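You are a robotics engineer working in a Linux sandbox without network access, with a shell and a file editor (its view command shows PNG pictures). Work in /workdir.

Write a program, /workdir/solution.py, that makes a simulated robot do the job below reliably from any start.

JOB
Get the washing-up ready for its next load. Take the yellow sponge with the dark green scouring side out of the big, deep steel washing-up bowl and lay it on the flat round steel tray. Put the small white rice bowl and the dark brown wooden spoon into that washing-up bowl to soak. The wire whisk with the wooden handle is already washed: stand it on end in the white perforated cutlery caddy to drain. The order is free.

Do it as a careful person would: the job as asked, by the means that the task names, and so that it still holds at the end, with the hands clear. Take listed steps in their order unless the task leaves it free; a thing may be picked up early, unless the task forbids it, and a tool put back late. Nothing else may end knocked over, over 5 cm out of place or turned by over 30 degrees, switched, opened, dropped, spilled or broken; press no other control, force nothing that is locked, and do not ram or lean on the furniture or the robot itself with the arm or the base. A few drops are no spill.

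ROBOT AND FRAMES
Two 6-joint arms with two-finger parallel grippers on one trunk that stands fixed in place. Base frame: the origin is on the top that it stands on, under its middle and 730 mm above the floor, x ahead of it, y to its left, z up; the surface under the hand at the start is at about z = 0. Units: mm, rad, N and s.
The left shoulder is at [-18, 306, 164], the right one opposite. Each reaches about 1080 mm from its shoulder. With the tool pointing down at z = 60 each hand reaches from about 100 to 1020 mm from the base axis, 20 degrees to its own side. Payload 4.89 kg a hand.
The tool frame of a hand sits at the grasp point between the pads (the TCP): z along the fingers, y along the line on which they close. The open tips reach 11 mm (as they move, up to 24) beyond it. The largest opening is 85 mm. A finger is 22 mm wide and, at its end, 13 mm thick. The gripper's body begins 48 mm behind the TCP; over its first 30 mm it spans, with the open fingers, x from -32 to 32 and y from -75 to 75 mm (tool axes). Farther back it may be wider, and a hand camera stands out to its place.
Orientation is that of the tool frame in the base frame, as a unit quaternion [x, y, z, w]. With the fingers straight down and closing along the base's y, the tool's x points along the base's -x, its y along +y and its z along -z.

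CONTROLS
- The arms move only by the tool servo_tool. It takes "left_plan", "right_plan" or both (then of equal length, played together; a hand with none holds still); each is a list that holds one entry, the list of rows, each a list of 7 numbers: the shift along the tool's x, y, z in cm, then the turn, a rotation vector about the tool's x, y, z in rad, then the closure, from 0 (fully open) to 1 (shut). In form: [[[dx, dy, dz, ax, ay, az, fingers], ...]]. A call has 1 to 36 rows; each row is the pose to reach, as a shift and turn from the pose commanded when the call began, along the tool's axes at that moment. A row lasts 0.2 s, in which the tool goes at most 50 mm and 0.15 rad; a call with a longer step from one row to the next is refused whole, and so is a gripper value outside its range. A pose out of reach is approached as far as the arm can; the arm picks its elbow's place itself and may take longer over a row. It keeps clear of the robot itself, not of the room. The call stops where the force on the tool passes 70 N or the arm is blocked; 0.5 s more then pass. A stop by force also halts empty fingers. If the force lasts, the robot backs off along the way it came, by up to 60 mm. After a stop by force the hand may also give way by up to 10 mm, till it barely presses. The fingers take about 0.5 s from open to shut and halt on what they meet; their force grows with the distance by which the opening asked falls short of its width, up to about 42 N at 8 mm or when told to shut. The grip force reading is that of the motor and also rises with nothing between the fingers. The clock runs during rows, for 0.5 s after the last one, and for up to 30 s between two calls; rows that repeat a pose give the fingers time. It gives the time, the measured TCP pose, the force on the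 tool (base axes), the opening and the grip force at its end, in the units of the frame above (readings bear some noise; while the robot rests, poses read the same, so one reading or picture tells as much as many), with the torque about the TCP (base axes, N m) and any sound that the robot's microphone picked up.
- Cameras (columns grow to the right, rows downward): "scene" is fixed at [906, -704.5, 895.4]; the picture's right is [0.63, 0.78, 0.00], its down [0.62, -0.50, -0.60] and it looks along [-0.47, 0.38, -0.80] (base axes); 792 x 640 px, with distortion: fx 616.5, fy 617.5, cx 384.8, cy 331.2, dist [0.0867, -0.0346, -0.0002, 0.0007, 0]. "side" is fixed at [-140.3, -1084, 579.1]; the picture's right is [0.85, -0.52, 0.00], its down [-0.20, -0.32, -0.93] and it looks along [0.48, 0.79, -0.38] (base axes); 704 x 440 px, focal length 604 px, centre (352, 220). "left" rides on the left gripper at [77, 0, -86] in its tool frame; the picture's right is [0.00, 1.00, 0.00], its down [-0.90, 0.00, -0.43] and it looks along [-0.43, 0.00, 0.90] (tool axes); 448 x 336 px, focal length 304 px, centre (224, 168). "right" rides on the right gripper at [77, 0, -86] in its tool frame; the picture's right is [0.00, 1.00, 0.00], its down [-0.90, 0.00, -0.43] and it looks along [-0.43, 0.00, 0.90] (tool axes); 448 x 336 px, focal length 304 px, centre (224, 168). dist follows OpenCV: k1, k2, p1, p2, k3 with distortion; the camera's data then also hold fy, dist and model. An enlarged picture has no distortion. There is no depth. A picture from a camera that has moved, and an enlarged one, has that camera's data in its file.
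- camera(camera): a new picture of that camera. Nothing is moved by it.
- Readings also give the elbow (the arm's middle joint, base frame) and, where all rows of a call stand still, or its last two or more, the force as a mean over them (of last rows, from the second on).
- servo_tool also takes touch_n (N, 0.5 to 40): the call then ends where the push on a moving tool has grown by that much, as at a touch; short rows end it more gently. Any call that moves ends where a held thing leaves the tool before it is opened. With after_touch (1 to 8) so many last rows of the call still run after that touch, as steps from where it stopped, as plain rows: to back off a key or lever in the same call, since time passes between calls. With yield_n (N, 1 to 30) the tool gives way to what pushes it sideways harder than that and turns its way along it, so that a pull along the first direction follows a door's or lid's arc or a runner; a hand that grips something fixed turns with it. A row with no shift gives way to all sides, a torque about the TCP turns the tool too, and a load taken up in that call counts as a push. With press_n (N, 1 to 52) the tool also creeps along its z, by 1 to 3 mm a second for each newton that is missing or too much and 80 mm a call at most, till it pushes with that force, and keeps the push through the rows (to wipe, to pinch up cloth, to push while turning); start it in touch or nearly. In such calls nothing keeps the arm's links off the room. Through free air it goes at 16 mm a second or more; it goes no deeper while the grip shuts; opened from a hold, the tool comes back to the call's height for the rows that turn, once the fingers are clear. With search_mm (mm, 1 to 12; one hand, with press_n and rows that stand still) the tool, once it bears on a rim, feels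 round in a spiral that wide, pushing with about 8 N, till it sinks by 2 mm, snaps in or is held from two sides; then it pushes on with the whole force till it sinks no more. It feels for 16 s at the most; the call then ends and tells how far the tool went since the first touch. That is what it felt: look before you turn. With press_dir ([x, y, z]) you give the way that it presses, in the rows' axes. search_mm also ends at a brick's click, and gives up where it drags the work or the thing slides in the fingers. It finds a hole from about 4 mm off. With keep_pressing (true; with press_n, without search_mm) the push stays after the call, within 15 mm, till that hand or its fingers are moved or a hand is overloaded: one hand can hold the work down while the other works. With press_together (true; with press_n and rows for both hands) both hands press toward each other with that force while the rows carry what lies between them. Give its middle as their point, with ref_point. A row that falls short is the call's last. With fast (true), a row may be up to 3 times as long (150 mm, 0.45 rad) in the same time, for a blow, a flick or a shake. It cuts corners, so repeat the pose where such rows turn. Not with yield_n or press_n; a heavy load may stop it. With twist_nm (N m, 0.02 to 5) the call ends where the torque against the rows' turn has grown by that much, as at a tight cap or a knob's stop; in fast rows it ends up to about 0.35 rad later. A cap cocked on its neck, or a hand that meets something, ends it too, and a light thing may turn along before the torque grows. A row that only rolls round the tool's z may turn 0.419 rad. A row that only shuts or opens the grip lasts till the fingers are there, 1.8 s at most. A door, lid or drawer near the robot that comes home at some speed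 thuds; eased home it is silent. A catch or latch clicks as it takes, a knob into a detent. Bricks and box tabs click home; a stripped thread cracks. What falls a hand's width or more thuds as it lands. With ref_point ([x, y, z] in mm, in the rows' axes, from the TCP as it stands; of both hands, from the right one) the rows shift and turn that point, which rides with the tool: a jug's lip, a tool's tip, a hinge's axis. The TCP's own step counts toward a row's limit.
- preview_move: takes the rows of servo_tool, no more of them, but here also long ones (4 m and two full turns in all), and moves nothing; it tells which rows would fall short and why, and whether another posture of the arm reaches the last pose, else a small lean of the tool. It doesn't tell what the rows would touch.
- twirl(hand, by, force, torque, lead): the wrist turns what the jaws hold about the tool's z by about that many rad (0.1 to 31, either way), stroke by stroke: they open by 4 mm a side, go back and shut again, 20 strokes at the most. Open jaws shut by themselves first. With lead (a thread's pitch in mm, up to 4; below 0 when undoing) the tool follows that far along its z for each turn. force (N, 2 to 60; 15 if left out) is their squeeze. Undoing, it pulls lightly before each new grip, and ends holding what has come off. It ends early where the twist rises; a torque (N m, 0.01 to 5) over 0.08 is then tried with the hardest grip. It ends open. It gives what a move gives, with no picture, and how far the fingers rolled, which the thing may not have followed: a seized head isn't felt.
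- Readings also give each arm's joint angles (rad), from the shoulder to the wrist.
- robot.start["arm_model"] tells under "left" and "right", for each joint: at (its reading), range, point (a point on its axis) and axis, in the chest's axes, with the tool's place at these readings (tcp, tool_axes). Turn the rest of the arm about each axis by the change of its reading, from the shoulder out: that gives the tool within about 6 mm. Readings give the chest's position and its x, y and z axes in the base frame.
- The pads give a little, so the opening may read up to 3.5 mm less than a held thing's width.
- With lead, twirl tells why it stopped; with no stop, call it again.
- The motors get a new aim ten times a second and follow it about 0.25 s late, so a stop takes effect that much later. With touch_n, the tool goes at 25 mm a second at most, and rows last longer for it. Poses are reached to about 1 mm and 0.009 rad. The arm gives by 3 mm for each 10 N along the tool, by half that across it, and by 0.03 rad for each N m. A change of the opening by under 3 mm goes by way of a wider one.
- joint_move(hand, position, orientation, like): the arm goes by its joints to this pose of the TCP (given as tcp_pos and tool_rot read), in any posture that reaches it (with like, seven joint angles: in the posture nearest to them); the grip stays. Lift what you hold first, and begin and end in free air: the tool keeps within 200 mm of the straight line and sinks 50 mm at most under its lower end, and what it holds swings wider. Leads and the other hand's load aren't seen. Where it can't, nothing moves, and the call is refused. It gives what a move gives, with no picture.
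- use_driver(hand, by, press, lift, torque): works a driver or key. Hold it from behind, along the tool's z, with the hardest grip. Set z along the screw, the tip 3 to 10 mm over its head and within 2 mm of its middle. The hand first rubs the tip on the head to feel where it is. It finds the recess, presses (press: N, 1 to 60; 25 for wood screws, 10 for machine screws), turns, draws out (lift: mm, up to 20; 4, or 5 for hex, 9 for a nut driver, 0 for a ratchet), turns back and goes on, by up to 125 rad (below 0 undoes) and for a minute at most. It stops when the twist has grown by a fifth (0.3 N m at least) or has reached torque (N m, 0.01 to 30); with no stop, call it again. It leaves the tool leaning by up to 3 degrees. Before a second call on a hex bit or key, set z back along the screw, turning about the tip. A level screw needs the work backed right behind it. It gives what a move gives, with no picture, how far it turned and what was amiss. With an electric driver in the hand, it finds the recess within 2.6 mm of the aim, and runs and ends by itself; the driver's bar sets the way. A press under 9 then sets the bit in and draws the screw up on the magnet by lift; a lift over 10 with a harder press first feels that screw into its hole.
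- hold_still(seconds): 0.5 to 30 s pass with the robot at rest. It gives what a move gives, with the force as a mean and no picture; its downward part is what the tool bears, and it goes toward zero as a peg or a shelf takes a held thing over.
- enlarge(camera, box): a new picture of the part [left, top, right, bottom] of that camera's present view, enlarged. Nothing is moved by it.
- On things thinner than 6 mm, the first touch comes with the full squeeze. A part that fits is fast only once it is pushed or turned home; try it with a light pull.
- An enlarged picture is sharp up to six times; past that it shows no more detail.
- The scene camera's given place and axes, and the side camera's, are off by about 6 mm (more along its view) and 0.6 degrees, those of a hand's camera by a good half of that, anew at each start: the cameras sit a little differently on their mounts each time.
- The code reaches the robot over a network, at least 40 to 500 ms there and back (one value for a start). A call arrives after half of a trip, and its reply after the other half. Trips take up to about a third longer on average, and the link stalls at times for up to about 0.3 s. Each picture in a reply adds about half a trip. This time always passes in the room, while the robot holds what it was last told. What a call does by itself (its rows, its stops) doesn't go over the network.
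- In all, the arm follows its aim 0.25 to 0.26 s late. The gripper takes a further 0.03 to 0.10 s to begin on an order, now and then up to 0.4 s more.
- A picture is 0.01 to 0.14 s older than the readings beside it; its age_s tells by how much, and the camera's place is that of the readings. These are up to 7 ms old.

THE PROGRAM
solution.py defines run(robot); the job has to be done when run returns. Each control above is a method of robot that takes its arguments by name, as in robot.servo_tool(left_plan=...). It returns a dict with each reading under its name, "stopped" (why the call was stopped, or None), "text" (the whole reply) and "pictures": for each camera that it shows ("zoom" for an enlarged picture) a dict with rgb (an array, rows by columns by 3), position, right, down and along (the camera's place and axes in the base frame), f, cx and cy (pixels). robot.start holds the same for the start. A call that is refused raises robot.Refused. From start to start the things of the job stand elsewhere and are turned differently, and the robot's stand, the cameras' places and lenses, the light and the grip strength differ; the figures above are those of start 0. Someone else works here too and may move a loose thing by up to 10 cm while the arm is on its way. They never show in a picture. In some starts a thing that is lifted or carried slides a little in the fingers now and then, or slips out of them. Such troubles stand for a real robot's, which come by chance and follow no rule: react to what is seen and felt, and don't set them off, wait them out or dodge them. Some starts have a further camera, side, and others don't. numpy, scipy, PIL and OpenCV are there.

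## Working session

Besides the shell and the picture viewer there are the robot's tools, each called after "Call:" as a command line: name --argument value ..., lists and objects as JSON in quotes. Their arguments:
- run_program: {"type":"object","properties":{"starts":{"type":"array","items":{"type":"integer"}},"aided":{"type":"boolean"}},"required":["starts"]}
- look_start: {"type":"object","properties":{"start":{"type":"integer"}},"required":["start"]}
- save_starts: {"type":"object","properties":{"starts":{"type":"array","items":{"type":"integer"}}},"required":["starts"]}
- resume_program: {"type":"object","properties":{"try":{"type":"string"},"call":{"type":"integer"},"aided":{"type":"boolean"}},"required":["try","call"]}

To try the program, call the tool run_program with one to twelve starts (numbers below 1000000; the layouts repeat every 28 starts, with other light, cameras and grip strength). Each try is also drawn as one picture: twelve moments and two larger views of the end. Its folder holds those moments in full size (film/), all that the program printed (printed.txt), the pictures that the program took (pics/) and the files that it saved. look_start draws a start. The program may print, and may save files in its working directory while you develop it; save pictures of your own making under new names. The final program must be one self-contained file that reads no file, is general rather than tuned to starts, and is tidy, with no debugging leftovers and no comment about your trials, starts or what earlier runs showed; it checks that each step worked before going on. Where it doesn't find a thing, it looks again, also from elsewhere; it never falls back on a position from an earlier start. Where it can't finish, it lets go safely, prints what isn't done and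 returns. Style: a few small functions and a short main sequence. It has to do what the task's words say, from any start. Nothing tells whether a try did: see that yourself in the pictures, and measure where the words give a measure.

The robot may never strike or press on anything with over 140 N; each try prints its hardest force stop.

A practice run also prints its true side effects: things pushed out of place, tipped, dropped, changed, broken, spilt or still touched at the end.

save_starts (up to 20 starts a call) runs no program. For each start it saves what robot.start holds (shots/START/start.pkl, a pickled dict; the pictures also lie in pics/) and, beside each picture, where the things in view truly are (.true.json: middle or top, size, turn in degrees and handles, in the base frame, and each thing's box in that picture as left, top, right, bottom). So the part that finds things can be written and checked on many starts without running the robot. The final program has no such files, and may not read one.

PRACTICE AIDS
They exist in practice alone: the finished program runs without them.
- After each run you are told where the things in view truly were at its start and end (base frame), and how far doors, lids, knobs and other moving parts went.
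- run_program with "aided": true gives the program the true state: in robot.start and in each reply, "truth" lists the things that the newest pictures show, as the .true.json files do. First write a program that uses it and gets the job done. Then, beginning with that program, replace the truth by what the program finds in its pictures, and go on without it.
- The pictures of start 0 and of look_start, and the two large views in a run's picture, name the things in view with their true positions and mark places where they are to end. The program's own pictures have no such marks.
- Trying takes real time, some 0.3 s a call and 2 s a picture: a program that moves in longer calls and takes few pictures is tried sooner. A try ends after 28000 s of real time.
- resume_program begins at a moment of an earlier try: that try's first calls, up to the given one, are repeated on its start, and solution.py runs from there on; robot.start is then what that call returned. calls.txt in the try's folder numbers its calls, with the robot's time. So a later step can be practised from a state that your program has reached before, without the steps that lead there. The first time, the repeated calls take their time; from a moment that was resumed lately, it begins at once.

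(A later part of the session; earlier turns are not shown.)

```bash
cd /workdir && wc -l src/*.py && cat src/a_geom.py
```

```text
  113 src/a_geom.py
  151 src/b_arm.py
  119 src/c_plan.py
   52 src/e_hand.py
   13 src/exp.py
   37 src/exp_prev.py
  145 src/f_job.py
   50 src/shim_phys.py
   53 src/shim_truth.py
  733 total
"""Get the washing-up ready: sponge onto the tray, spoon and rice bowl into the basin, whisk into the caddy.

The right hand does the work. It finds each thing in its pictures, chooses a grasp and a resting place that keep
the arm clear of everything else, and looks again afterwards. Units are mm, rad and N; poses are 4 x 4 matrices.
"""
from functools import cache
from itertools import product

import cv2
import numpy as np
from scipy.spatial.transform import Rotation

X, Y, Z = np.eye(3)
DESTINATION = {'sponge': 'tray', 'whisk': 'caddy', 'spoon': 'basin', 'bowl': 'basin'}


class Retry(Exception):
    """A step did not go as planned; the things have to be looked at again."""


# ---------------------------------------------------------------- geometry

def frame(origin, x=X, z=Z):
    """The pose at origin with this z axis and its x axis as near to x as can be."""
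    z = unit(z)
    y = unit(np.cross(z, x))
    pose = np.eye(4)
    pose[:3] = np.column_stack([np.cross(y, z), y, z, origin])
    return pose


def shift(x=0.0, y=0.0, z=0.0):
    pose = np.eye(4)
    pose[:3, 3] = x, y, z
    return pose


def turn(axis, degrees):
    pose = np.eye(4)
    pose[:3, :3] = cv2.Rodrigues(axis * np.radians(degrees))[0]
    return pose


def length(v):
    return np.sqrt(dot(v, v))


def unit(v):
    return v / (length(v)[..., None] + 1e-12)


def dot(a, b):
    return np.einsum('...i,...i', a, b)


def placed(pose, points):
    """Points given in a pose's axes (or in those of many poses), in the base frame."""
    return points @ np.swapaxes(pose[..., :3, :3], -1, -2) + pose[..., None, :3, 3]


def segment_distance(points, a, b):
    along = np.clip(dot(points - a, b - a) / dot(b - a, b - a), 0, 1)
    return length(points - a - along[..., None] * (b - a))


def circle(radius, count, z=0.0):
    angle = np.linspace(0, 2 * np.pi, count, endpoint=False)
    return np.column_stack([radius * np.cos(angle), radius * np.sin(angle), np.full(count, z)])


# ---------------------------------------------------------------- the shapes of the things

# Each shape is a profile of (radius, z) swept round the z axis, or round a core of half these sizes in x and y.
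# Vessels stand on their z = 0 and leave out their floors. The basin's step makes room for a fitting on its wall,
# the caddy's ledge for its hook. The spoon and the whisk run along z from the end of the handle, with x up.
PROFILES = {
    'basin': [(110, 20), (110, 72), (141, 72), (152, 139), (167, 139), (167, 130), (156, 128), (131, 3)],
    'tray': [(122, 12), (142, 41), (149, 41), (135, 12)],
    'caddy': [(3, 3), (4, 107), (18, 107), (10, 103), (7, 3)],
    'bowl': [(30, 0), (33, 9), (50, 24), (62, 44), (68, 61), (63, 61), (46, 27)],
    'spoon': [(5, 0), (4, 150), (13, 168), (13, 186), (4, 200)],
    'whisk': [(7, 0), (9, 45), (7, 85), (3, 86), (3, 104), (10, 140), (9, 178)],
    'sponge': [(-4, -36), (12, -36), (12, 36), (-4, 36)],
}
CORES = {'caddy': (30, 30), 'sponge': (46, 4)}
BORDER = 250


@cache
def distance_table(name):
    drawing = np.ones((3 * BORDER, 3 * BORDER), np.uint8)
    cv2.polylines(drawing, [np.array(PROFILES[name], np.int32) + BORDER], False, 0)
    return cv2.distanceTransform(drawing, cv2.DIST_L2, cv2.DIST_MASK_PRECISE)


def distance_to(name, pose, points):
    """How far points are from the surface of a thing."""
    local = (points - pose[:3, 3]) @ pose[:3, :3]
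    out = np.abs(local[..., :2]) - CORES.get(name, 0)
    radius = length(np.maximum(out, 0)) + np.minimum(np.maximum(out[..., 0], out[..., 1]), 0)
    row, column = (np.clip(value + BORDER + 0.5, 0, 3 * BORDER - 1).astype(int) for value in (local[..., 2], radius))
    return distance_table(name)[row, column]


@cache
def balls_of(name):
    """Balls (x, y, z, radius) that cover a thing that can be carried."""
    radius, z = np.transpose(PROFILES[name])
    if name == 'bowl':
        return np.array([(*point, 4) for r, h in zip(radius[1:5], z[1:5]) for point in circle(r - 3, 20, h - 3)])
    if name == 'sponge':
        return np.array([(x, 0, h, 15) for x, h in product(range(-44, 45, 22), (-22, 0, 22))])
    return np.array([(0, 0, h, np.interp(h, z, radius)) for h in np.linspace(5, z[-1] - 7, 22)])
```

```bash
cd /workdir && cat src/b_arm.py src/c_plan.py
```

```text
# ---------------------------------------------------------------- the right arm and the room it needs

SHOULDER = np.array([60.0, -420.0, 164.0])
UPPER_ARM, FOREARM, SIDEWAYS, WRIST, HAND = 425.0, 392.0, 134.0, 100.0, 242.0
JOINT_LOW = np.array([-2.0, -0.85, 0.35, -1.05, 0.45, -2.95])
JOINT_HIGH = np.array([2.4, 1.85, 2.78, 4.6, 2.7, 2.95])
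MAST = [(0 * Z, 35 * Z, 56), (95 * (Z - X), 95 * Z + 55 * X, 40), (100 * Z, 1000 * Z - 210 * X, 24)]
COMPASS = circle(1, 16)
NO_LOAD = np.zeros((0, 4))


def headings(angle):
    zero = np.zeros_like(angle)
    return np.stack([np.cos(angle), np.sin(angle), zero], -1), np.stack([-np.sin(angle), np.cos(angle), zero], -1)


def joints_of(poses):
    """The six joint angles for tool poses, elbow up; NaN where a pose is out of reach."""
    x, z = poses[..., :3, 0], poses[..., :3, 2]
    wrist = poses[..., :3, 3] - HAND * z - SHOULDER
    with np.errstate(invalid='ignore'):
        pan = np.arctan2(wrist[..., 1], wrist[..., 0]) - np.arcsin(SIDEWAYS / length(wrist[..., :2]))
        ahead, side = headings(pan)
        link = unit(np.cross(z, side))
        out, up = dot(wrist - WRIST * link, ahead), (wrist - WRIST * link)[..., 2]
        bend = np.arccos((out ** 2 + up ** 2 - UPPER_ARM ** 2 - FOREARM ** 2) / (2 * UPPER_ARM * FOREARM))
        lift = np.arctan2(out, up) - np.arctan2(FOREARM * np.sin(bend), UPPER_ARM + FOREARM * np.cos(bend))
        pitch = lift + bend - np.arctan2(-link[..., 2], dot(link, ahead))
        roll = np.arctan2(dot(x, np.cross(link, z)), -dot(x, link))
        return np.stack([pan, lift, bend, pitch, np.arccos(dot(z, side)), roll], -1)


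def skeleton(joints):
    """For rows of joint angles: the shoulder's axis, the elbow, the forearm's end, the wrist link and the tool."""
    lift, bend, pitch, swing, roll = joints.T[1:, :, None]
    ahead, side = headings(joints[:, 0])
    elbow = SHOULDER + UPPER_ARM * (np.sin(lift) * ahead + np.cos(lift) * Z)
    end = elbow + FOREARM * (np.sin(lift + bend) * ahead + np.cos(lift + bend) * Z)
    link = np.cos(lift + bend - pitch) * ahead - np.sin(lift + bend - pitch) * Z
    z = np.cos(swing) * side + np.sin(swing) * np.cross(side, link)
    x = np.sin(roll) * np.cross(link, z) - np.cos(roll) * link
    tool = np.tile(np.eye(4), (len(joints), 1, 1))
    tool[:, :3] = np.stack([x, np.cross(z, x), z, end + SIDEWAYS * side + WRIST * link + HAND * z], -1)
    return side, elbow, end, link, tool


def tip_reach(gap):
    """How far the fingertips stand beyond the TCP at this opening."""
    return np.sqrt(57 ** 2 - (gap / 2 - 5) ** 2) - 33


@cache
def hand_balls(gap):
    """Balls (x, y, z, radius) in the tool's axes that cover the hand; the first twelve are the pads."""
    tip = tip_reach(gap)
    pads = [(x, s * (gap / 2 + 6.5), tip - back, 6.5) for s, x, back in product((-1, 1), (-5, 5), (6, 18, 30))]
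    knuckles = [(0, s * (gap / 2 + 17), tip - 52, 15) for s in (-1, 1)]
    links = [(x, s * (69 - k), -43 - 9 * k, 8) for s, x, k in product((-1, 1), (-6, 6), range(6))]
    body = [(0, 0, -72, 27), (0, -18, -82, 28), (0, 18, -82, 28), (0, 0, -95, 37), (0, -48, -88, 14), (0, 48, -88, 14),
            (-42, 0, -100, 24), (81, 0, -101, 23), (55, 0, -118, 15)]
    wrist = [(0, 0, -back, 42 if back < 200 else 47) for back in range(122, 273, 25)]
    return np.array(pads + knuckles + links + body + wrist)


def straight(a, b, step=40.0):
    """Poses from a (left out) to b along a line, in steps that a row may take."""
    twist = Rotation.from_matrix(a[:3, :3].T @ b[:3, :3]).as_rotvec()
    count = int(max(length(b[:3, 3] - a[:3, 3]) / step, length(twist) / 0.12)) + 1
    share = np.linspace(0, 1, count + 1)[1:, None]
    poses = np.tile(np.eye(4), (count, 1, 1))
    poses[:, :3, :3] = a[:3, :3] @ Rotation.from_rotvec(share * twist).as_matrix()
    poses[:, :3, 3] = a[:3, 3] + share * (b[:3, 3] - a[:3, 3])
    return poses


def swung(a, b):
    """Poses from a (left out) to b with the joints turning evenly, in steps that a row may take."""
    ends = joints_of(np.array([a, b]))
    if np.isnan(ends).any():
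        return straight(a, b)
    poses = skeleton(np.linspace(*ends, 301))[-1]
    turns = Rotation.from_matrix(np.swapaxes(poses[:-1, :3, :3], 1, 2) @ poses[1:, :3, :3]).magnitude()
    rows = np.cumsum(np.maximum(length(np.diff(poses[:, :3, 3], axis=0)) / 36, turns / 0.11))
    return poses[1:][np.minimum(np.searchsorted(rows, np.linspace(0, rows[-1], int(rows[-1]) + 2)[1:]), 299)]


def lowest(poses, load=NO_LOAD):
    """The height of the lowest point of the hand and its load."""
    balls = np.vstack([hand_balls(40), load])
    return (placed(poses, balls[:, :3])[..., 2] - balls[:, 3]).min(axis=-1)


class Room:
    """What the arm has to keep clear of: the things, save the one that it is handling, and the robot itself."""

    def __init__(self, things, handled=None):
        self.things = {name: pose for name, pose in things.items() if name != handled}
        extents = [COMPASS @ SHOULDER + 100, COMPASS @ Z + 50]
        for name, pose in things.items():
            radius, z = np.transpose(PROFILES[name])
            extents += list(placed(pose, np.outer(z, Z)) @ COMPASS.T + radius[:, None] + max(CORES.get(name, [0])))
        self.extent = np.max(extents, axis=0)
        self.middle = 2 * (self.extent @ COMPASS)[:2] / len(COMPASS)

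    def clutter_height(self, points):
        """How high other things may stand: the farther outside the area that the job's things take up, the higher."""
        outside = (points @ COMPASS.T - self.extent).max(axis=-1)
        return np.interp(outside, (40, 100, 180, 260), (0, 130, 150, 300))

    def margins(self, poses, gap, load):
        """For each tool pose, the free distances of the arm and of its load (balls in the tool's axes) from each
        thing, from the table and from the robot; -99 where the pose is out of reach."""
        joints = joints_of(poses.reshape(-1, 4, 4))
        reached = np.all((joints > JOINT_LOW) & (joints < JOINT_HIGH), axis=1)
        side, elbow, end, link, tool = (part[:, None] for part in skeleton(joints[reached]))
        hand, steps = hand_balls(gap), np.linspace(0, 1, 5)[:, None]
        arm = np.concatenate([placed(tool[:, 0], hand[:, :3]), end + (175 * steps - 20) * side,
                              end + SIDEWAYS * side + (80 * steps - 30) * link], axis=1)
        radii, fore = np.r_[hand[:, 3], np.full(10, 47)], len(hand) - 4
        own = [(SHOULDER * (1, 1, 0), SHOULDER, 75), (SHOULDER, SHOULDER + 145 * side, 65),
               (SHOULDER + 138 * side, elbow + 138 * side, 55)]
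        margins = [(arm[..., 2] - radii - self.clutter_height(arm))[:, 12:],
                   segment_distance(arm[:, :fore], elbow, end) - radii[:fore] - 55,
                   segment_distance(elbow + steps * (end - elbow), *MAST[-1][:2]) - 100]
        for points, sizes, respect in ((arm, radii, 22), (placed(tool[:, 0], load[:, :3]), load[:, 3], 0)):
            margins += [distance_to(name, pose, points) - sizes for name, pose in self.things.items()]
            margins += [segment_distance(points, a, b) - sizes - radius - respect for a, b, radius in own]
            margins += [segment_distance(points, a, b) - sizes - radius for a, b, radius in MAST]
        free = np.full((len(joints), len(margins)), -99.0)
        free[reached] = np.column_stack([margin.min(axis=1, initial=99) for margin in margins])
        return free.reshape(*poses.shape[:-2], -1)

    def cost(self, path, gap, load=NO_LOAD):
        """What it costs to pass things so closely along a path of poses (or of stacks of poses)."""
        free = self.margins(np.asarray(path), gap, load).min(axis=0)
        return np.where(free < 2, np.inf, 0.2 * np.maximum(18 - free, 0) ** 2).sum(axis=-1)

    def route(self, start, goal, gap, load=NO_LOAD):
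        """The lowest clear way between two poses in free air."""
        middle = frame((480, -330, 380), -X, -Z)
        rises = sorted(product((0, 50, 110, 200), repeat=2), key=sum)
        needed = np.minimum(self.margins(np.array([start, goal]), gap, load).min(axis=0) - 4, 12)
        floor = min(lowest(start, load), lowest(goal, load), 200) - 15
        for detour, (up, down) in product(([], [middle]), rises):
            stops = [shift(z=up) @ start, *detour, shift(z=down) @ goal]
            way = np.concatenate([straight(start, stops[0]), *map(swung, stops, stops[1:]), straight(stops[-1], goal)])
            if np.all(self.margins(way, gap, load) >= needed) and lowest(way, load).min() > floor:
                return way
        raise Retry('no clear way for the arm')


# ---------------------------------------------------------------- how to take a thing and where to put it

FLOOR = 3.0
CARRY_HEIGHT = 165.0
HALF_THICKNESS = {'spoon': 3.0, 'whisk': 8.5}


def lies_flat(sponge):
    return abs(sponge[2, 1]) > 0.7


def stick_grasps(name, places, pitches, rolls, gap):
    """Pinches across a lying spoon or whisk, with the fingertips just above what it lies on."""
    for along, pitch, roll, spin in product(places, pitches, rolls, (0, 180)):
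        tool = (shift(z=along) @ turn(Z, roll) @ turn(Y, pitch) @ frame(np.zeros(3), Z, -X) @ turn(Z, spin)
                @ shift(z=6 - tip_reach(gap)))
        tips = placed(tool, hand_balls(gap)[:12, :3])[:, 0].min() - 6.5
        yield shift(x=1 - HALF_THICKNESS[name] - tips) @ tool, gap, places[along] + pitches[pitch] + 3 * abs(roll)


def grasps_of(name, pose):
    """Grasps as (tool pose in the thing's axes, opening, cost)."""
    if name == 'spoon':
        return stick_grasps(name, {115: 0, 95: 2, 135: 2, 75: 8, 55: 16, 35: 26, 20: 36},
                            {0: 0, -12: 6, 12: 6, -24: 16, 24: 16, -36: 32, 36: 32}, (0,), 28)
    if name == 'whisk':
        return stick_grasps(name, {35: 0, 22: 3, 50: 3, 66: 10},
                            {35: 0, 45: 4, 25: 5, 15: 14, 0: 30, -15: 46}, (0, -10, 10), 34)
    if name == 'bowl':
        return ((turn(Z, angle) @ shift(61, 0, 47) @ turn(Y, lean) @ frame(np.zeros(3), Y, -Z) @ turn(Z, spin)
                 @ shift(z=-12), 36, abs(lean - 10))
                for angle, lean, spin in product(range(0, 360, 15), (10, 2, 22), (0, 180)))
    top, gap = (frame((0, 0, 0), X, -Y * np.sign(pose[2, 1])), 85) if lies_flat(pose) else (frame((0, 0, 39), X, -Z), 60)
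    return ((shift(x=along) @ top @ turn(Z, spin) @ turn(Y, pitch), gap, abs(along) / 2 + abs(pitch))
            for along, pitch, spin in product((0, -12, 12, -24, 24), (0, -15, 15), (0, 180)))


def resting_places(name, things):
    """Places as (pose of the thing as it is let go, cost)."""
    vessel = shift(z=FLOOR) @ things[DESTINATION[name]]
    for yaw in range(0, 360, 15):
        there = vessel @ turn(Z, yaw)
        if name == 'spoon':
            for (aside, cost), side, pitch in product(((28, 0), (42, 12), (14, 30)), (-1, 1), (0, -12, 12, -24)):
                yield (there @ shift(0, side * aside, 3 + 95 * abs(np.sin(np.radians(pitch)))) @ turn(Y, -pitch)
                       @ frame((-100, 0, 0), Z, X), cost + abs(pitch))
        elif name == 'bowl':
            for aside, spin in product((34, 24), range(0, 360, 20)):
                yield there @ shift(x=aside) @ turn(Z, spin), 34 - aside
        elif name == 'whisk' and yaw % 90 == 45:
            for spin in range(0, 360, 15):
                yield there @ turn(Y, 5.5) @ turn(Z, spin) @ shift(z=178) @ turn(Y, 180), abs(spin % 180 - 90) / 5
        elif name == 'sponge' and lies_flat(things[name]):
            yield there @ shift(z=16) @ turn(X, 90 * np.sign(things[name][2, 1])), 0
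        elif name == 'sponge':
            for side in (-1, 1):
                yield there @ shift(y=35 * side) @ turn(X, 50 * side) @ shift(y=16 * side, z=36), 0


def seated(name, tool, grasp):
    """Where the hand lets go. The whisk's foot skids if it falls at all, so it is first leant into its corner."""
    if name != 'whisk':
        return tool
    return shift(*33 * unit((tool @ np.linalg.inv(grasp))[:3, 2] * (-1, -1, 0))) @ tool


def withdrawn(name, tool):
    """Where the open hand goes before it rises. It turns upright to let a leaning sponge slide off the finger."""
    if name == 'sponge' and abs(tool[2, 1]) > 0.5:
        side = np.sign(tool[2, 1])
        return tool @ shift(0, -12 * side, -8) @ turn(X, 30 * side)
    return tool @ shift(z=-45) if name == 'whisk' else tool


def raised(tool, load=NO_LOAD):
    """The pose above this one (or above each of many) at which the hand and its load pass over everything."""
    high = tool.copy()
    high[..., 2, 3] += np.maximum(CARRY_HEIGHT - lowest(tool, load), 20)
    return high


def way_up(tool, load=NO_LOAD):
    return np.linspace(tool, raised(tool, load), 10)


def load_of(name, grasp):
    balls = balls_of(name)
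    return np.column_stack([placed(np.linalg.inv(grasp), balls[:, :3]), balls[:, 3]])


def best_place(name, things, grasp, gap, start):
    """The cheapest place for the thing in this grasp, as (cost, tool pose)."""
    poses, costs = map(np.array, zip(*resting_places(name, things)))
    room, tools, load = Room(things, name), poses @ grasp, load_of(name, grasp)
    costs = costs + 3 * np.nan_to_num(np.abs(joints_of(tools) - joints_of(start))[:, 3:].sum(axis=1))
    costs += 0.04 * length((tools @ shift(z=-HAND))[:, :2, 3] - room.middle)
    few = np.argsort(costs + room.cost([tools], gap, load))[:16]
    ends = np.array([seated(name, tool, grasp) for tool in tools[few]])
    leaving = np.concatenate([[ends], way_up(np.array([withdrawn(name, end) for end in ends]))])
    costs = costs[few] + room.cost(way_up(tools[few], load), gap, load) + room.cost(leaving, gap) / 2
    return costs.min(), tools[few[np.argmin(costs)]]


def choose_grasp(name, things):
    """The cheapest grasp from which the thing can also be put down, as (cost, grasp, opening)."""
    room, options = Room(things, name), []
    for grasp, gap, cost in grasps_of(name, things[name]):
        options.append((cost + room.cost(way_up(things[name] @ grasp, load_of(name, grasp)), gap), grasp, gap))
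    options = sorted((option for option in options if option[0] < np.inf), key=lambda option: option[0])
    best = (np.inf, None, None)
    for rank, (cost, grasp, gap) in enumerate(options[:30]):
        if rank >= 6 and best[0] < np.inf:
            break
        total = cost + best_place(name, things, grasp, gap, things[name] @ grasp)[0]
        if total < best[0]:
            best = (total, grasp, gap)
    return best
```

```bash
cd /workdir && cat src/e_hand.py src/f_job.py src/shim_truth.py; cat dev.py; cat ll.sh
```

```text
# ---------------------------------------------------------------- moving the hand

class Hand:
    """One arm, with its latest readings."""

    def __init__(self, robot, side):
        self.robot, self.side, self.state, self.opening = robot, side, robot.start, 85.0

    def read(self, name):
        return self.state[f'{self.side}_{name}']

    @property
    def pose(self):
        pose = shift(*self.read('tcp_pos'))
        pose[:3, :3] = Rotation.from_quat(self.read('tool_rot')).as_matrix()
        return pose

    def play(self, steps, **stops):
        """One call: poses in the tool's own axes. Returns why it stopped early, or None."""
        steps = np.asarray(steps)
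        rows = np.column_stack([steps[:, :3, 3] / 10, Rotation.from_matrix(steps[:, :3, :3]).as_rotvec(),
                                np.full(len(steps), 1 - self.opening / 85)])
        self.state = self.robot.servo_tool(**{f'{self.side}_plan': [rows.tolist()]}, **stops)
        return self.state['stopped']

    def follow(self, poses):
        """Go through the poses in free air."""
        for part in np.array_split(poses, len(poses) // 24 + 1):
            stopped = self.play(np.linalg.inv(self.pose) @ np.concatenate([part, part[-1:]]))
            if stopped or np.linalg.norm(self.pose[:3, 3] - part[-1, :3, 3]) > 12:
                raise Retry(f'the arm did not arrive ({stopped})')

    def go(self, goal, step=30.0):
        self.follow(straight(self.pose, goal, step))

    def feel(self, goal, force, step=5.0):
        """Go gently toward the goal. Returns whether something was touched on the way."""
        poses = straight(self.pose, goal, step)
        for part in np.array_split(poses, len(poses) // 36 + 1):
            if self.play(np.linalg.inv(self.pose) @ part, touch_n=force):
                return True
        return False

    def nudge(self, move):
        """A small shift (base axes) from the pose last commanded."""
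        self.play([shift(*self.pose[:3, :3].T @ move)] * 2)

    def set_opening(self, opening):
        self.opening = opening
        self.play([np.eye(4)] * 3)


# ---------------------------------------------------------------- the steps of the job

CAMERA = frame((77, 0, -86), Y, np.array([-0.43, 0, 0.9]))
LOOKOUTS = [(600, -300, 600), (300, -330, 540), (130, -130, 500)]
VIEW_DISTANCE = {'basin': 440, 'tray': 400}
SQUEEZE = {'sponge': 12, 'whisk': 0, 'spoon': 0, 'bowl': 0}
NEAR = 55.0


def centre_of(name, pose):
    return placed(pose, np.mean([z for _, z in PROFILES[name]][::len(PROFILES[name]) - 1]) * Z[None])[0]


def viewpoint(room, start, target, distance, load):
    """A tool pose from which the hand's camera looks down at the target, past the arm."""
    options = list(product(range(0, 360, 20), (0, -12, 12, -25, 25)))
    tools = np.array([shift(*target) @ turn(Z, yaw) @ turn(X, 180 + tilt) @ shift(z=-distance) @ np.linalg.inv(CAMERA)
                      for yaw, tilt in options])
    depths = np.linspace(60, distance + target[2] - 215, 5)
    sight = np.column_stack([placed(CAMERA, np.outer(depths, Z)), depths / depths[-1] * 55])
    costs = room.cost([tools], 85, load) + np.minimum(room.cost([tools], 85, sight), 80)
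    costs += np.abs(options)[:, 1] + 3 * np.nan_to_num(np.abs(joints_of(tools) - joints_of(start)).sum(axis=1))
    if costs.min() == np.inf:
        raise Retry('no place to look from')
    tool = tools[np.argmin(costs)]
    return shift(z=max(CARRY_HEIGHT - lowest(tool, load), 0)) @ tool


class Job:
    """The right hand, what it holds and where it has seen the things."""

    def __init__(self, robot):
        self.robot, self.hand = robot, Hand(robot, 'right')
        self.things, self.held, self.grasp = {}, None, None

    @property
    def load(self):
        return load_of(self.held, self.grasp) if self.held else NO_LOAD

    def travel(self, goal):
        self.hand.follow(Room(self.things, self.held).route(self.hand.pose, goal, self.hand.opening, self.load))

    def look(self):
        seen = see(self)
        self.things.update(seen)
        return seen

    def look_at(self, target, distance):
        self.travel(viewpoint(Room(self.things, self.held), self.hand.pose, target, distance, self.load))
        return self.look()

    def inspect(self, name):
        if name not in self.look_at(centre_of(name, self.things[name]), VIEW_DISTANCE.get(name, 320)):
            raise Retry(f'the {name} is not where it was')

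    def survey(self):
        self.hand.opening = 85
        for x, y, height in LOOKOUTS:
            self.look_at((x, y, 0), height)

    def take(self, name):
        self.hand.opening = 85
        self.inspect(name)
        _, grasp, gap = choose_grasp(name, self.things)
        if grasp is None:
            raise Retry(f'no room to grasp the {name}')
        planned, self.hand.opening = self.things[name] @ grasp, gap
        self.travel(raised(planned))
        self.look()
        if self.hand.feel(shift(z=NEAR) @ planned, 4):
            raise Retry(f'touched something above the {name}')
        self.look()
        tool = self.things[name] @ grasp
        if length(tool[:3, 3] - planned[:3, 3]) > 15:
            raise Retry(f'the {name} has moved')
        if name in HALF_THICKNESS:
            self.hand.feel(shift(z=6) @ tool, 4) or self.hand.feel(shift(z=-6) @ tool, 3, 1.2)
        else:
            self.hand.feel(tool, 4)
        self.hand.set_opening(SQUEEZE[name])
        if self.hand.read('finger_gap') < 2:
            raise Retry(f'missed the {name}')
        self.held, self.grasp, self.gap = name, grasp, gap
        self.look()
        self.hand.go(raised(self.hand.pose, self.load), 20)
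        self.look()

    def put(self):
        name = self.held
        if name == 'whisk':
            self.look_at(self.things['caddy'][:3, 3] + 100 * Z, 200)
        cost, place = best_place(name, self.things, self.grasp, self.gap, self.hand.pose)
        if cost == np.inf:
            raise Retry(f'no room for the {name}')
        planned = self.things[DESTINATION[name]]
        self.travel(raised(place, self.load))
        for height in (70, 12):
            self.look()
            if length((self.things[DESTINATION[name]] - planned)[:3, 3]) > 12:
                raise Retry(f'the {DESTINATION[name]} has moved')
            if self.hand.feel(shift(z=height) @ place, 4):
                raise Retry(f'the {name} touched something on its way down')
        place = seated(name, place, self.grasp)
        self.hand.feel(shift(z=12) @ place, 4, 2.5)
        self.hand.feel(shift(z=-8) @ place, 2, 1.5)
        self.look()
        self.hand.set_opening(75 if name == 'sponge' else self.gap)
        self.things[name], self.held = self.hand.pose @ np.linalg.inv(self.grasp), None
        self.hand.go(withdrawn(name, self.hand.pose), 10)
        self.hand.go(raised(self.hand.pose), 20)
        self.hand.opening = 85
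        self.inspect(DESTINATION[name])

    def recover(self):
        if self.hand.read('finger_gap') < 2 or not self.held:
            self.held = None
            self.hand.set_opening(max(self.hand.opening, 36))
        self.hand.go(raised(self.hand.pose, self.load), 20)
        if not self.held:
            self.survey()

    def done(self, name):
        return length((centre_of(name, self.things[name]) - self.things[DESTINATION[name]][:3, 3])[:2]) < 70 and (
            name != 'whisk' or abs(self.things[name][2, 2]) > 0.7) and (name != 'sponge' or lies_flat(self.things[name]))


def run(robot):
    Hand(robot, 'left').go(frame((420, 330, 450), -X, -Z), 40)
    job = Job(robot)
    job.survey()
    for name in DESTINATION:
        for attempt in range(3):
            if not job.held and job.done(name):
                break
            try:
                log('=====', name)
                job.held or job.take(name)
                job.put()
            except Retry as trouble:
                log('RETRY', trouble); print(name, str(trouble)[:90])
                job.look()
                job.recover()
    job.survey()


import os,sys,re,json
LOG=open('log.txt','w',buffering=1)
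def log(*a): print(*a,file=LOG)
_play=Hand.play
def _logged(self,steps,**k):
    r=_play(self,steps,**k); log('  ',self.state['time'],len(steps),k or '',self.read('tcp_pos'),'F',self.read('contact_force'),'gap',self.read('finger_gap'),self.read('gripper_force'),(r or '')[:70],[l for l in self.state['text'].split('\n') if 'sound' in l or 'heard' in l] or ''); return r
Hand.play=_logged
NAMES={'sponge':'scouring sponge','spoon':'wooden eating spoon','bowl':'rice bowl','whisk':'wire egg whisk','basin':'steel washing bowl','tray':'round steel tray','caddy':'cutlery caddy'}
def truth_things(tr):
    d={t['name']+('_top' if 'top' in t else ''):t for t in tr}; t={}
    def c(n): return np.array(d[n].get('centre',d[n].get('top')),float)
    if 'steel washing bowl' in d: t['basin']=shift(*c('steel washing bowl')[:2])
    elif 'steel washing bowl_top' in d: t['basin']=shift(*(c('steel washing bowl_top')[:2]+[0,20]))
    if 'round steel tray_top' in d: t['tray']=shift(*c('round steel tray_top')[:2])
    elif 'round steel tray' in d: t['tray']=shift(*c('round steel tray')[:2])
    if 'cutlery caddy_top' in d: t['caddy']=shift(*c('cutlery caddy_top')[:2])@turn(Z,d['cutlery caddy_top']['yaw'])
    elif 'cutlery caddy' in d: t['caddy']=shift(*c('cutlery caddy')[:2])@turn(Z,d['cutlery caddy']['yaw'])@shift(-5)
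    if 'rice bowl' in d: t['bowl']=shift(*c('rice bowl')[:2],c('rice bowl')[2]-31)
    for k,n,L,z in (('spoon','wooden eating spoon',200,3),('whisk','wire egg whisk',178,8.5)):
        if n in d:
            a=np.radians(d[n]['yaw']);e=np.radians(d[n]['tilt']) if d[n]['tilt']>20 else 0;u=np.array([np.cos(a)*np.cos(e),np.sin(a)*np.cos(e),-np.sin(e)])
            t[k]=frame(np.r_[c(n)[:2],z+max(0,c(n)[2]-z-1)]-u*L/2,Z+1e-3*X,u)
    if 'scouring sponge' in d:
        s=d['scouring sponge']; C=np.array(s['corners']); u=np.linalg.svd(C-C.mean(0))[2][0]*(1,1,0); u*=np.sign(u[0] or 1)
        t['sponge']=frame(c('scouring sponge')-Z,u,Z)
        if s['top_z']-s['centre'][2]<27: t['sponge']=t['sponge']@turn(X,90)
    return t,d
LAST={}; COUNT=[0]; RECORD=open('truth.jsonl','w',buffering=1)
def note_truth(job,r,cam):
    t,d=truth_things(r['truth'])
    print(json.dumps(dict(cam=cam,position=list(map(float,r['pictures'][cam]['position'])),time=job.hand.state['time'],tool=job.hand.pose.round(4).tolist(),gap=job.hand.read('finger_gap'),held=job.held,grasp=None if not job.held else job.grasp.round(4).tolist(),truth=r['truth'])),file=RECORD)
    for k,n in NAMES.items():
        e=d.get(n,d.get(n+'_top'))
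        if not e: continue
        if k==job.held:
            if cam=='right':
                T=job.hand.pose; s=f"  HELD {k} centre in tool {((np.array(e['centre'])-T[:3,3])@T[:3,:3]).round()}"
                if 'yaw' in e and k!='bowl':
                    G=T@np.linalg.inv(job.grasp); u=G[:3,2]
                    s+=f" yaw {e['yaw']} tilt {e['tilt']} expected yaw {np.degrees(np.arctan2(u[1],u[0])):.0f} tilt {np.degrees(np.arcsin(abs(u[2]))):.0f} centre {((centre_of(k,G)-T[:3,3])@T[:3,:3]).round()}"
                log(s)
            continue
        key=(k,'top' in e); now=np.array(e.get('centre',e.get('top')))
        if key not in LAST or length(now-LAST[key])>2.5:
            if key in LAST: log('  MOVED',k,LAST[key],'->',{a:b for a,b in e.items() if a not in('box','name','size')})
            LAST[key]=now
    return t
def see(job):
    t=note_truth(job,job.robot.camera(camera='right'),'right'); t.pop(job.held,None); log('  look',list(t))
    if 'sponge' in t and 'sponge' in job.things and t['sponge'][:3,0]@job.things['sponge'][:3,0]<0: t['sponge']=t['sponge']@turn(Z,180)
    return t
import json,pickle,glob,numpy as np,cv2
from PIL import Image
def load(png):
    c=json.load(open(png.replace('.png','.json')))
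    c={k:(np.array(v) if isinstance(v,list) else v) for k,v in c.items()}
    c['rgb']=np.array(Image.open(png).convert('RGB')); return c
def start(s): return pickle.load(open(f'/workdir/shots/{s}/start.pkl','rb'))
def proj(c,P):
    d=np.asarray(P,float)-c['position']; z=d@c['along']; x=d@c['right']/z; y=d@c['down']/z
    if 'dist' in c:
        k1,k2,p1,p2,k3=c['dist'][:5]; r=x*x+y*y; g=1+k1*r+k2*r*r+k3*r**3
        x,y=x*g+2*p1*x*y+p2*(r+2*x*x),y*g+p1*(r+2*y*y)+2*p2*x*y
    return np.stack([c['cx']+c['f']*x,c['cy']+c.get('fy',c['f'])*y],-1)
def ray(c,u,v):
    x=(u-c['cx'])/c['f']; y=(v-c['cy'])/c.get('fy',c['f'])
    if 'dist' in c: x,y=cv2.undistortPoints(np.array([[[x,y]]],float),np.eye(3),np.array(c['dist'],float))[0,0]
    return c['along']+x*c['right']+y*c['down']
def onz(c,u,v,z):
    d=ray(c,u,v); return c['position']+d*(z-c['position'][2])/d[2]
def rect(c,o,ex,ey,w,h,res=1.0):
    a,b=np.meshgrid(np.arange(0,w,res),np.arange(0,h,res))
    P=np.array(o)+a[...,None]*np.array(ex)+b[...,None]*np.array(ey)
    uv=(proj(c,P)-0.5).astype(np.float32)
    return cv2.remap(c['rgb'],uv[...,0],uv[...,1],cv2.INTER_CUBIC)
def grid(im,res,step=50,o=(0,0),s=(1,1)):
    im=im.copy(); n=int(step/res)
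    for i in range(0,im.shape[1],n):
        im[::3,i]=(255,0,0); cv2.putText(im,str(int(o[0]+s[0]*i*res)),(i+2,10),0,.35,(255,255,0),1)
    for i in range(0,im.shape[0],n):
        im[i,::3]=(255,0,0); cv2.putText(im,str(int(o[1]+s[1]*i*res)),(2,i+10),0,.35,(255,255,0),1)
    return im
def truth(s):
    d={}
    for f in sorted(glob.glob(f'/workdir/shots/{s}/pics/*.true.json')):
        for t in json.load(open(f))['things']:
            d[t['name']+('_top' if 'top' in t else '')]=t
    return d
#!/bin/bash
sed -e "s/; the commanded pose.*//" -e "s/the force on the tool changed by.*/TOUCH/" -e "s/ (right hand)//" -e "s/\.0\b//g" -e "s/'touch_n': //" -e "s/  */ /g" $1/log.txt | cut -c1-${2:-200}
```

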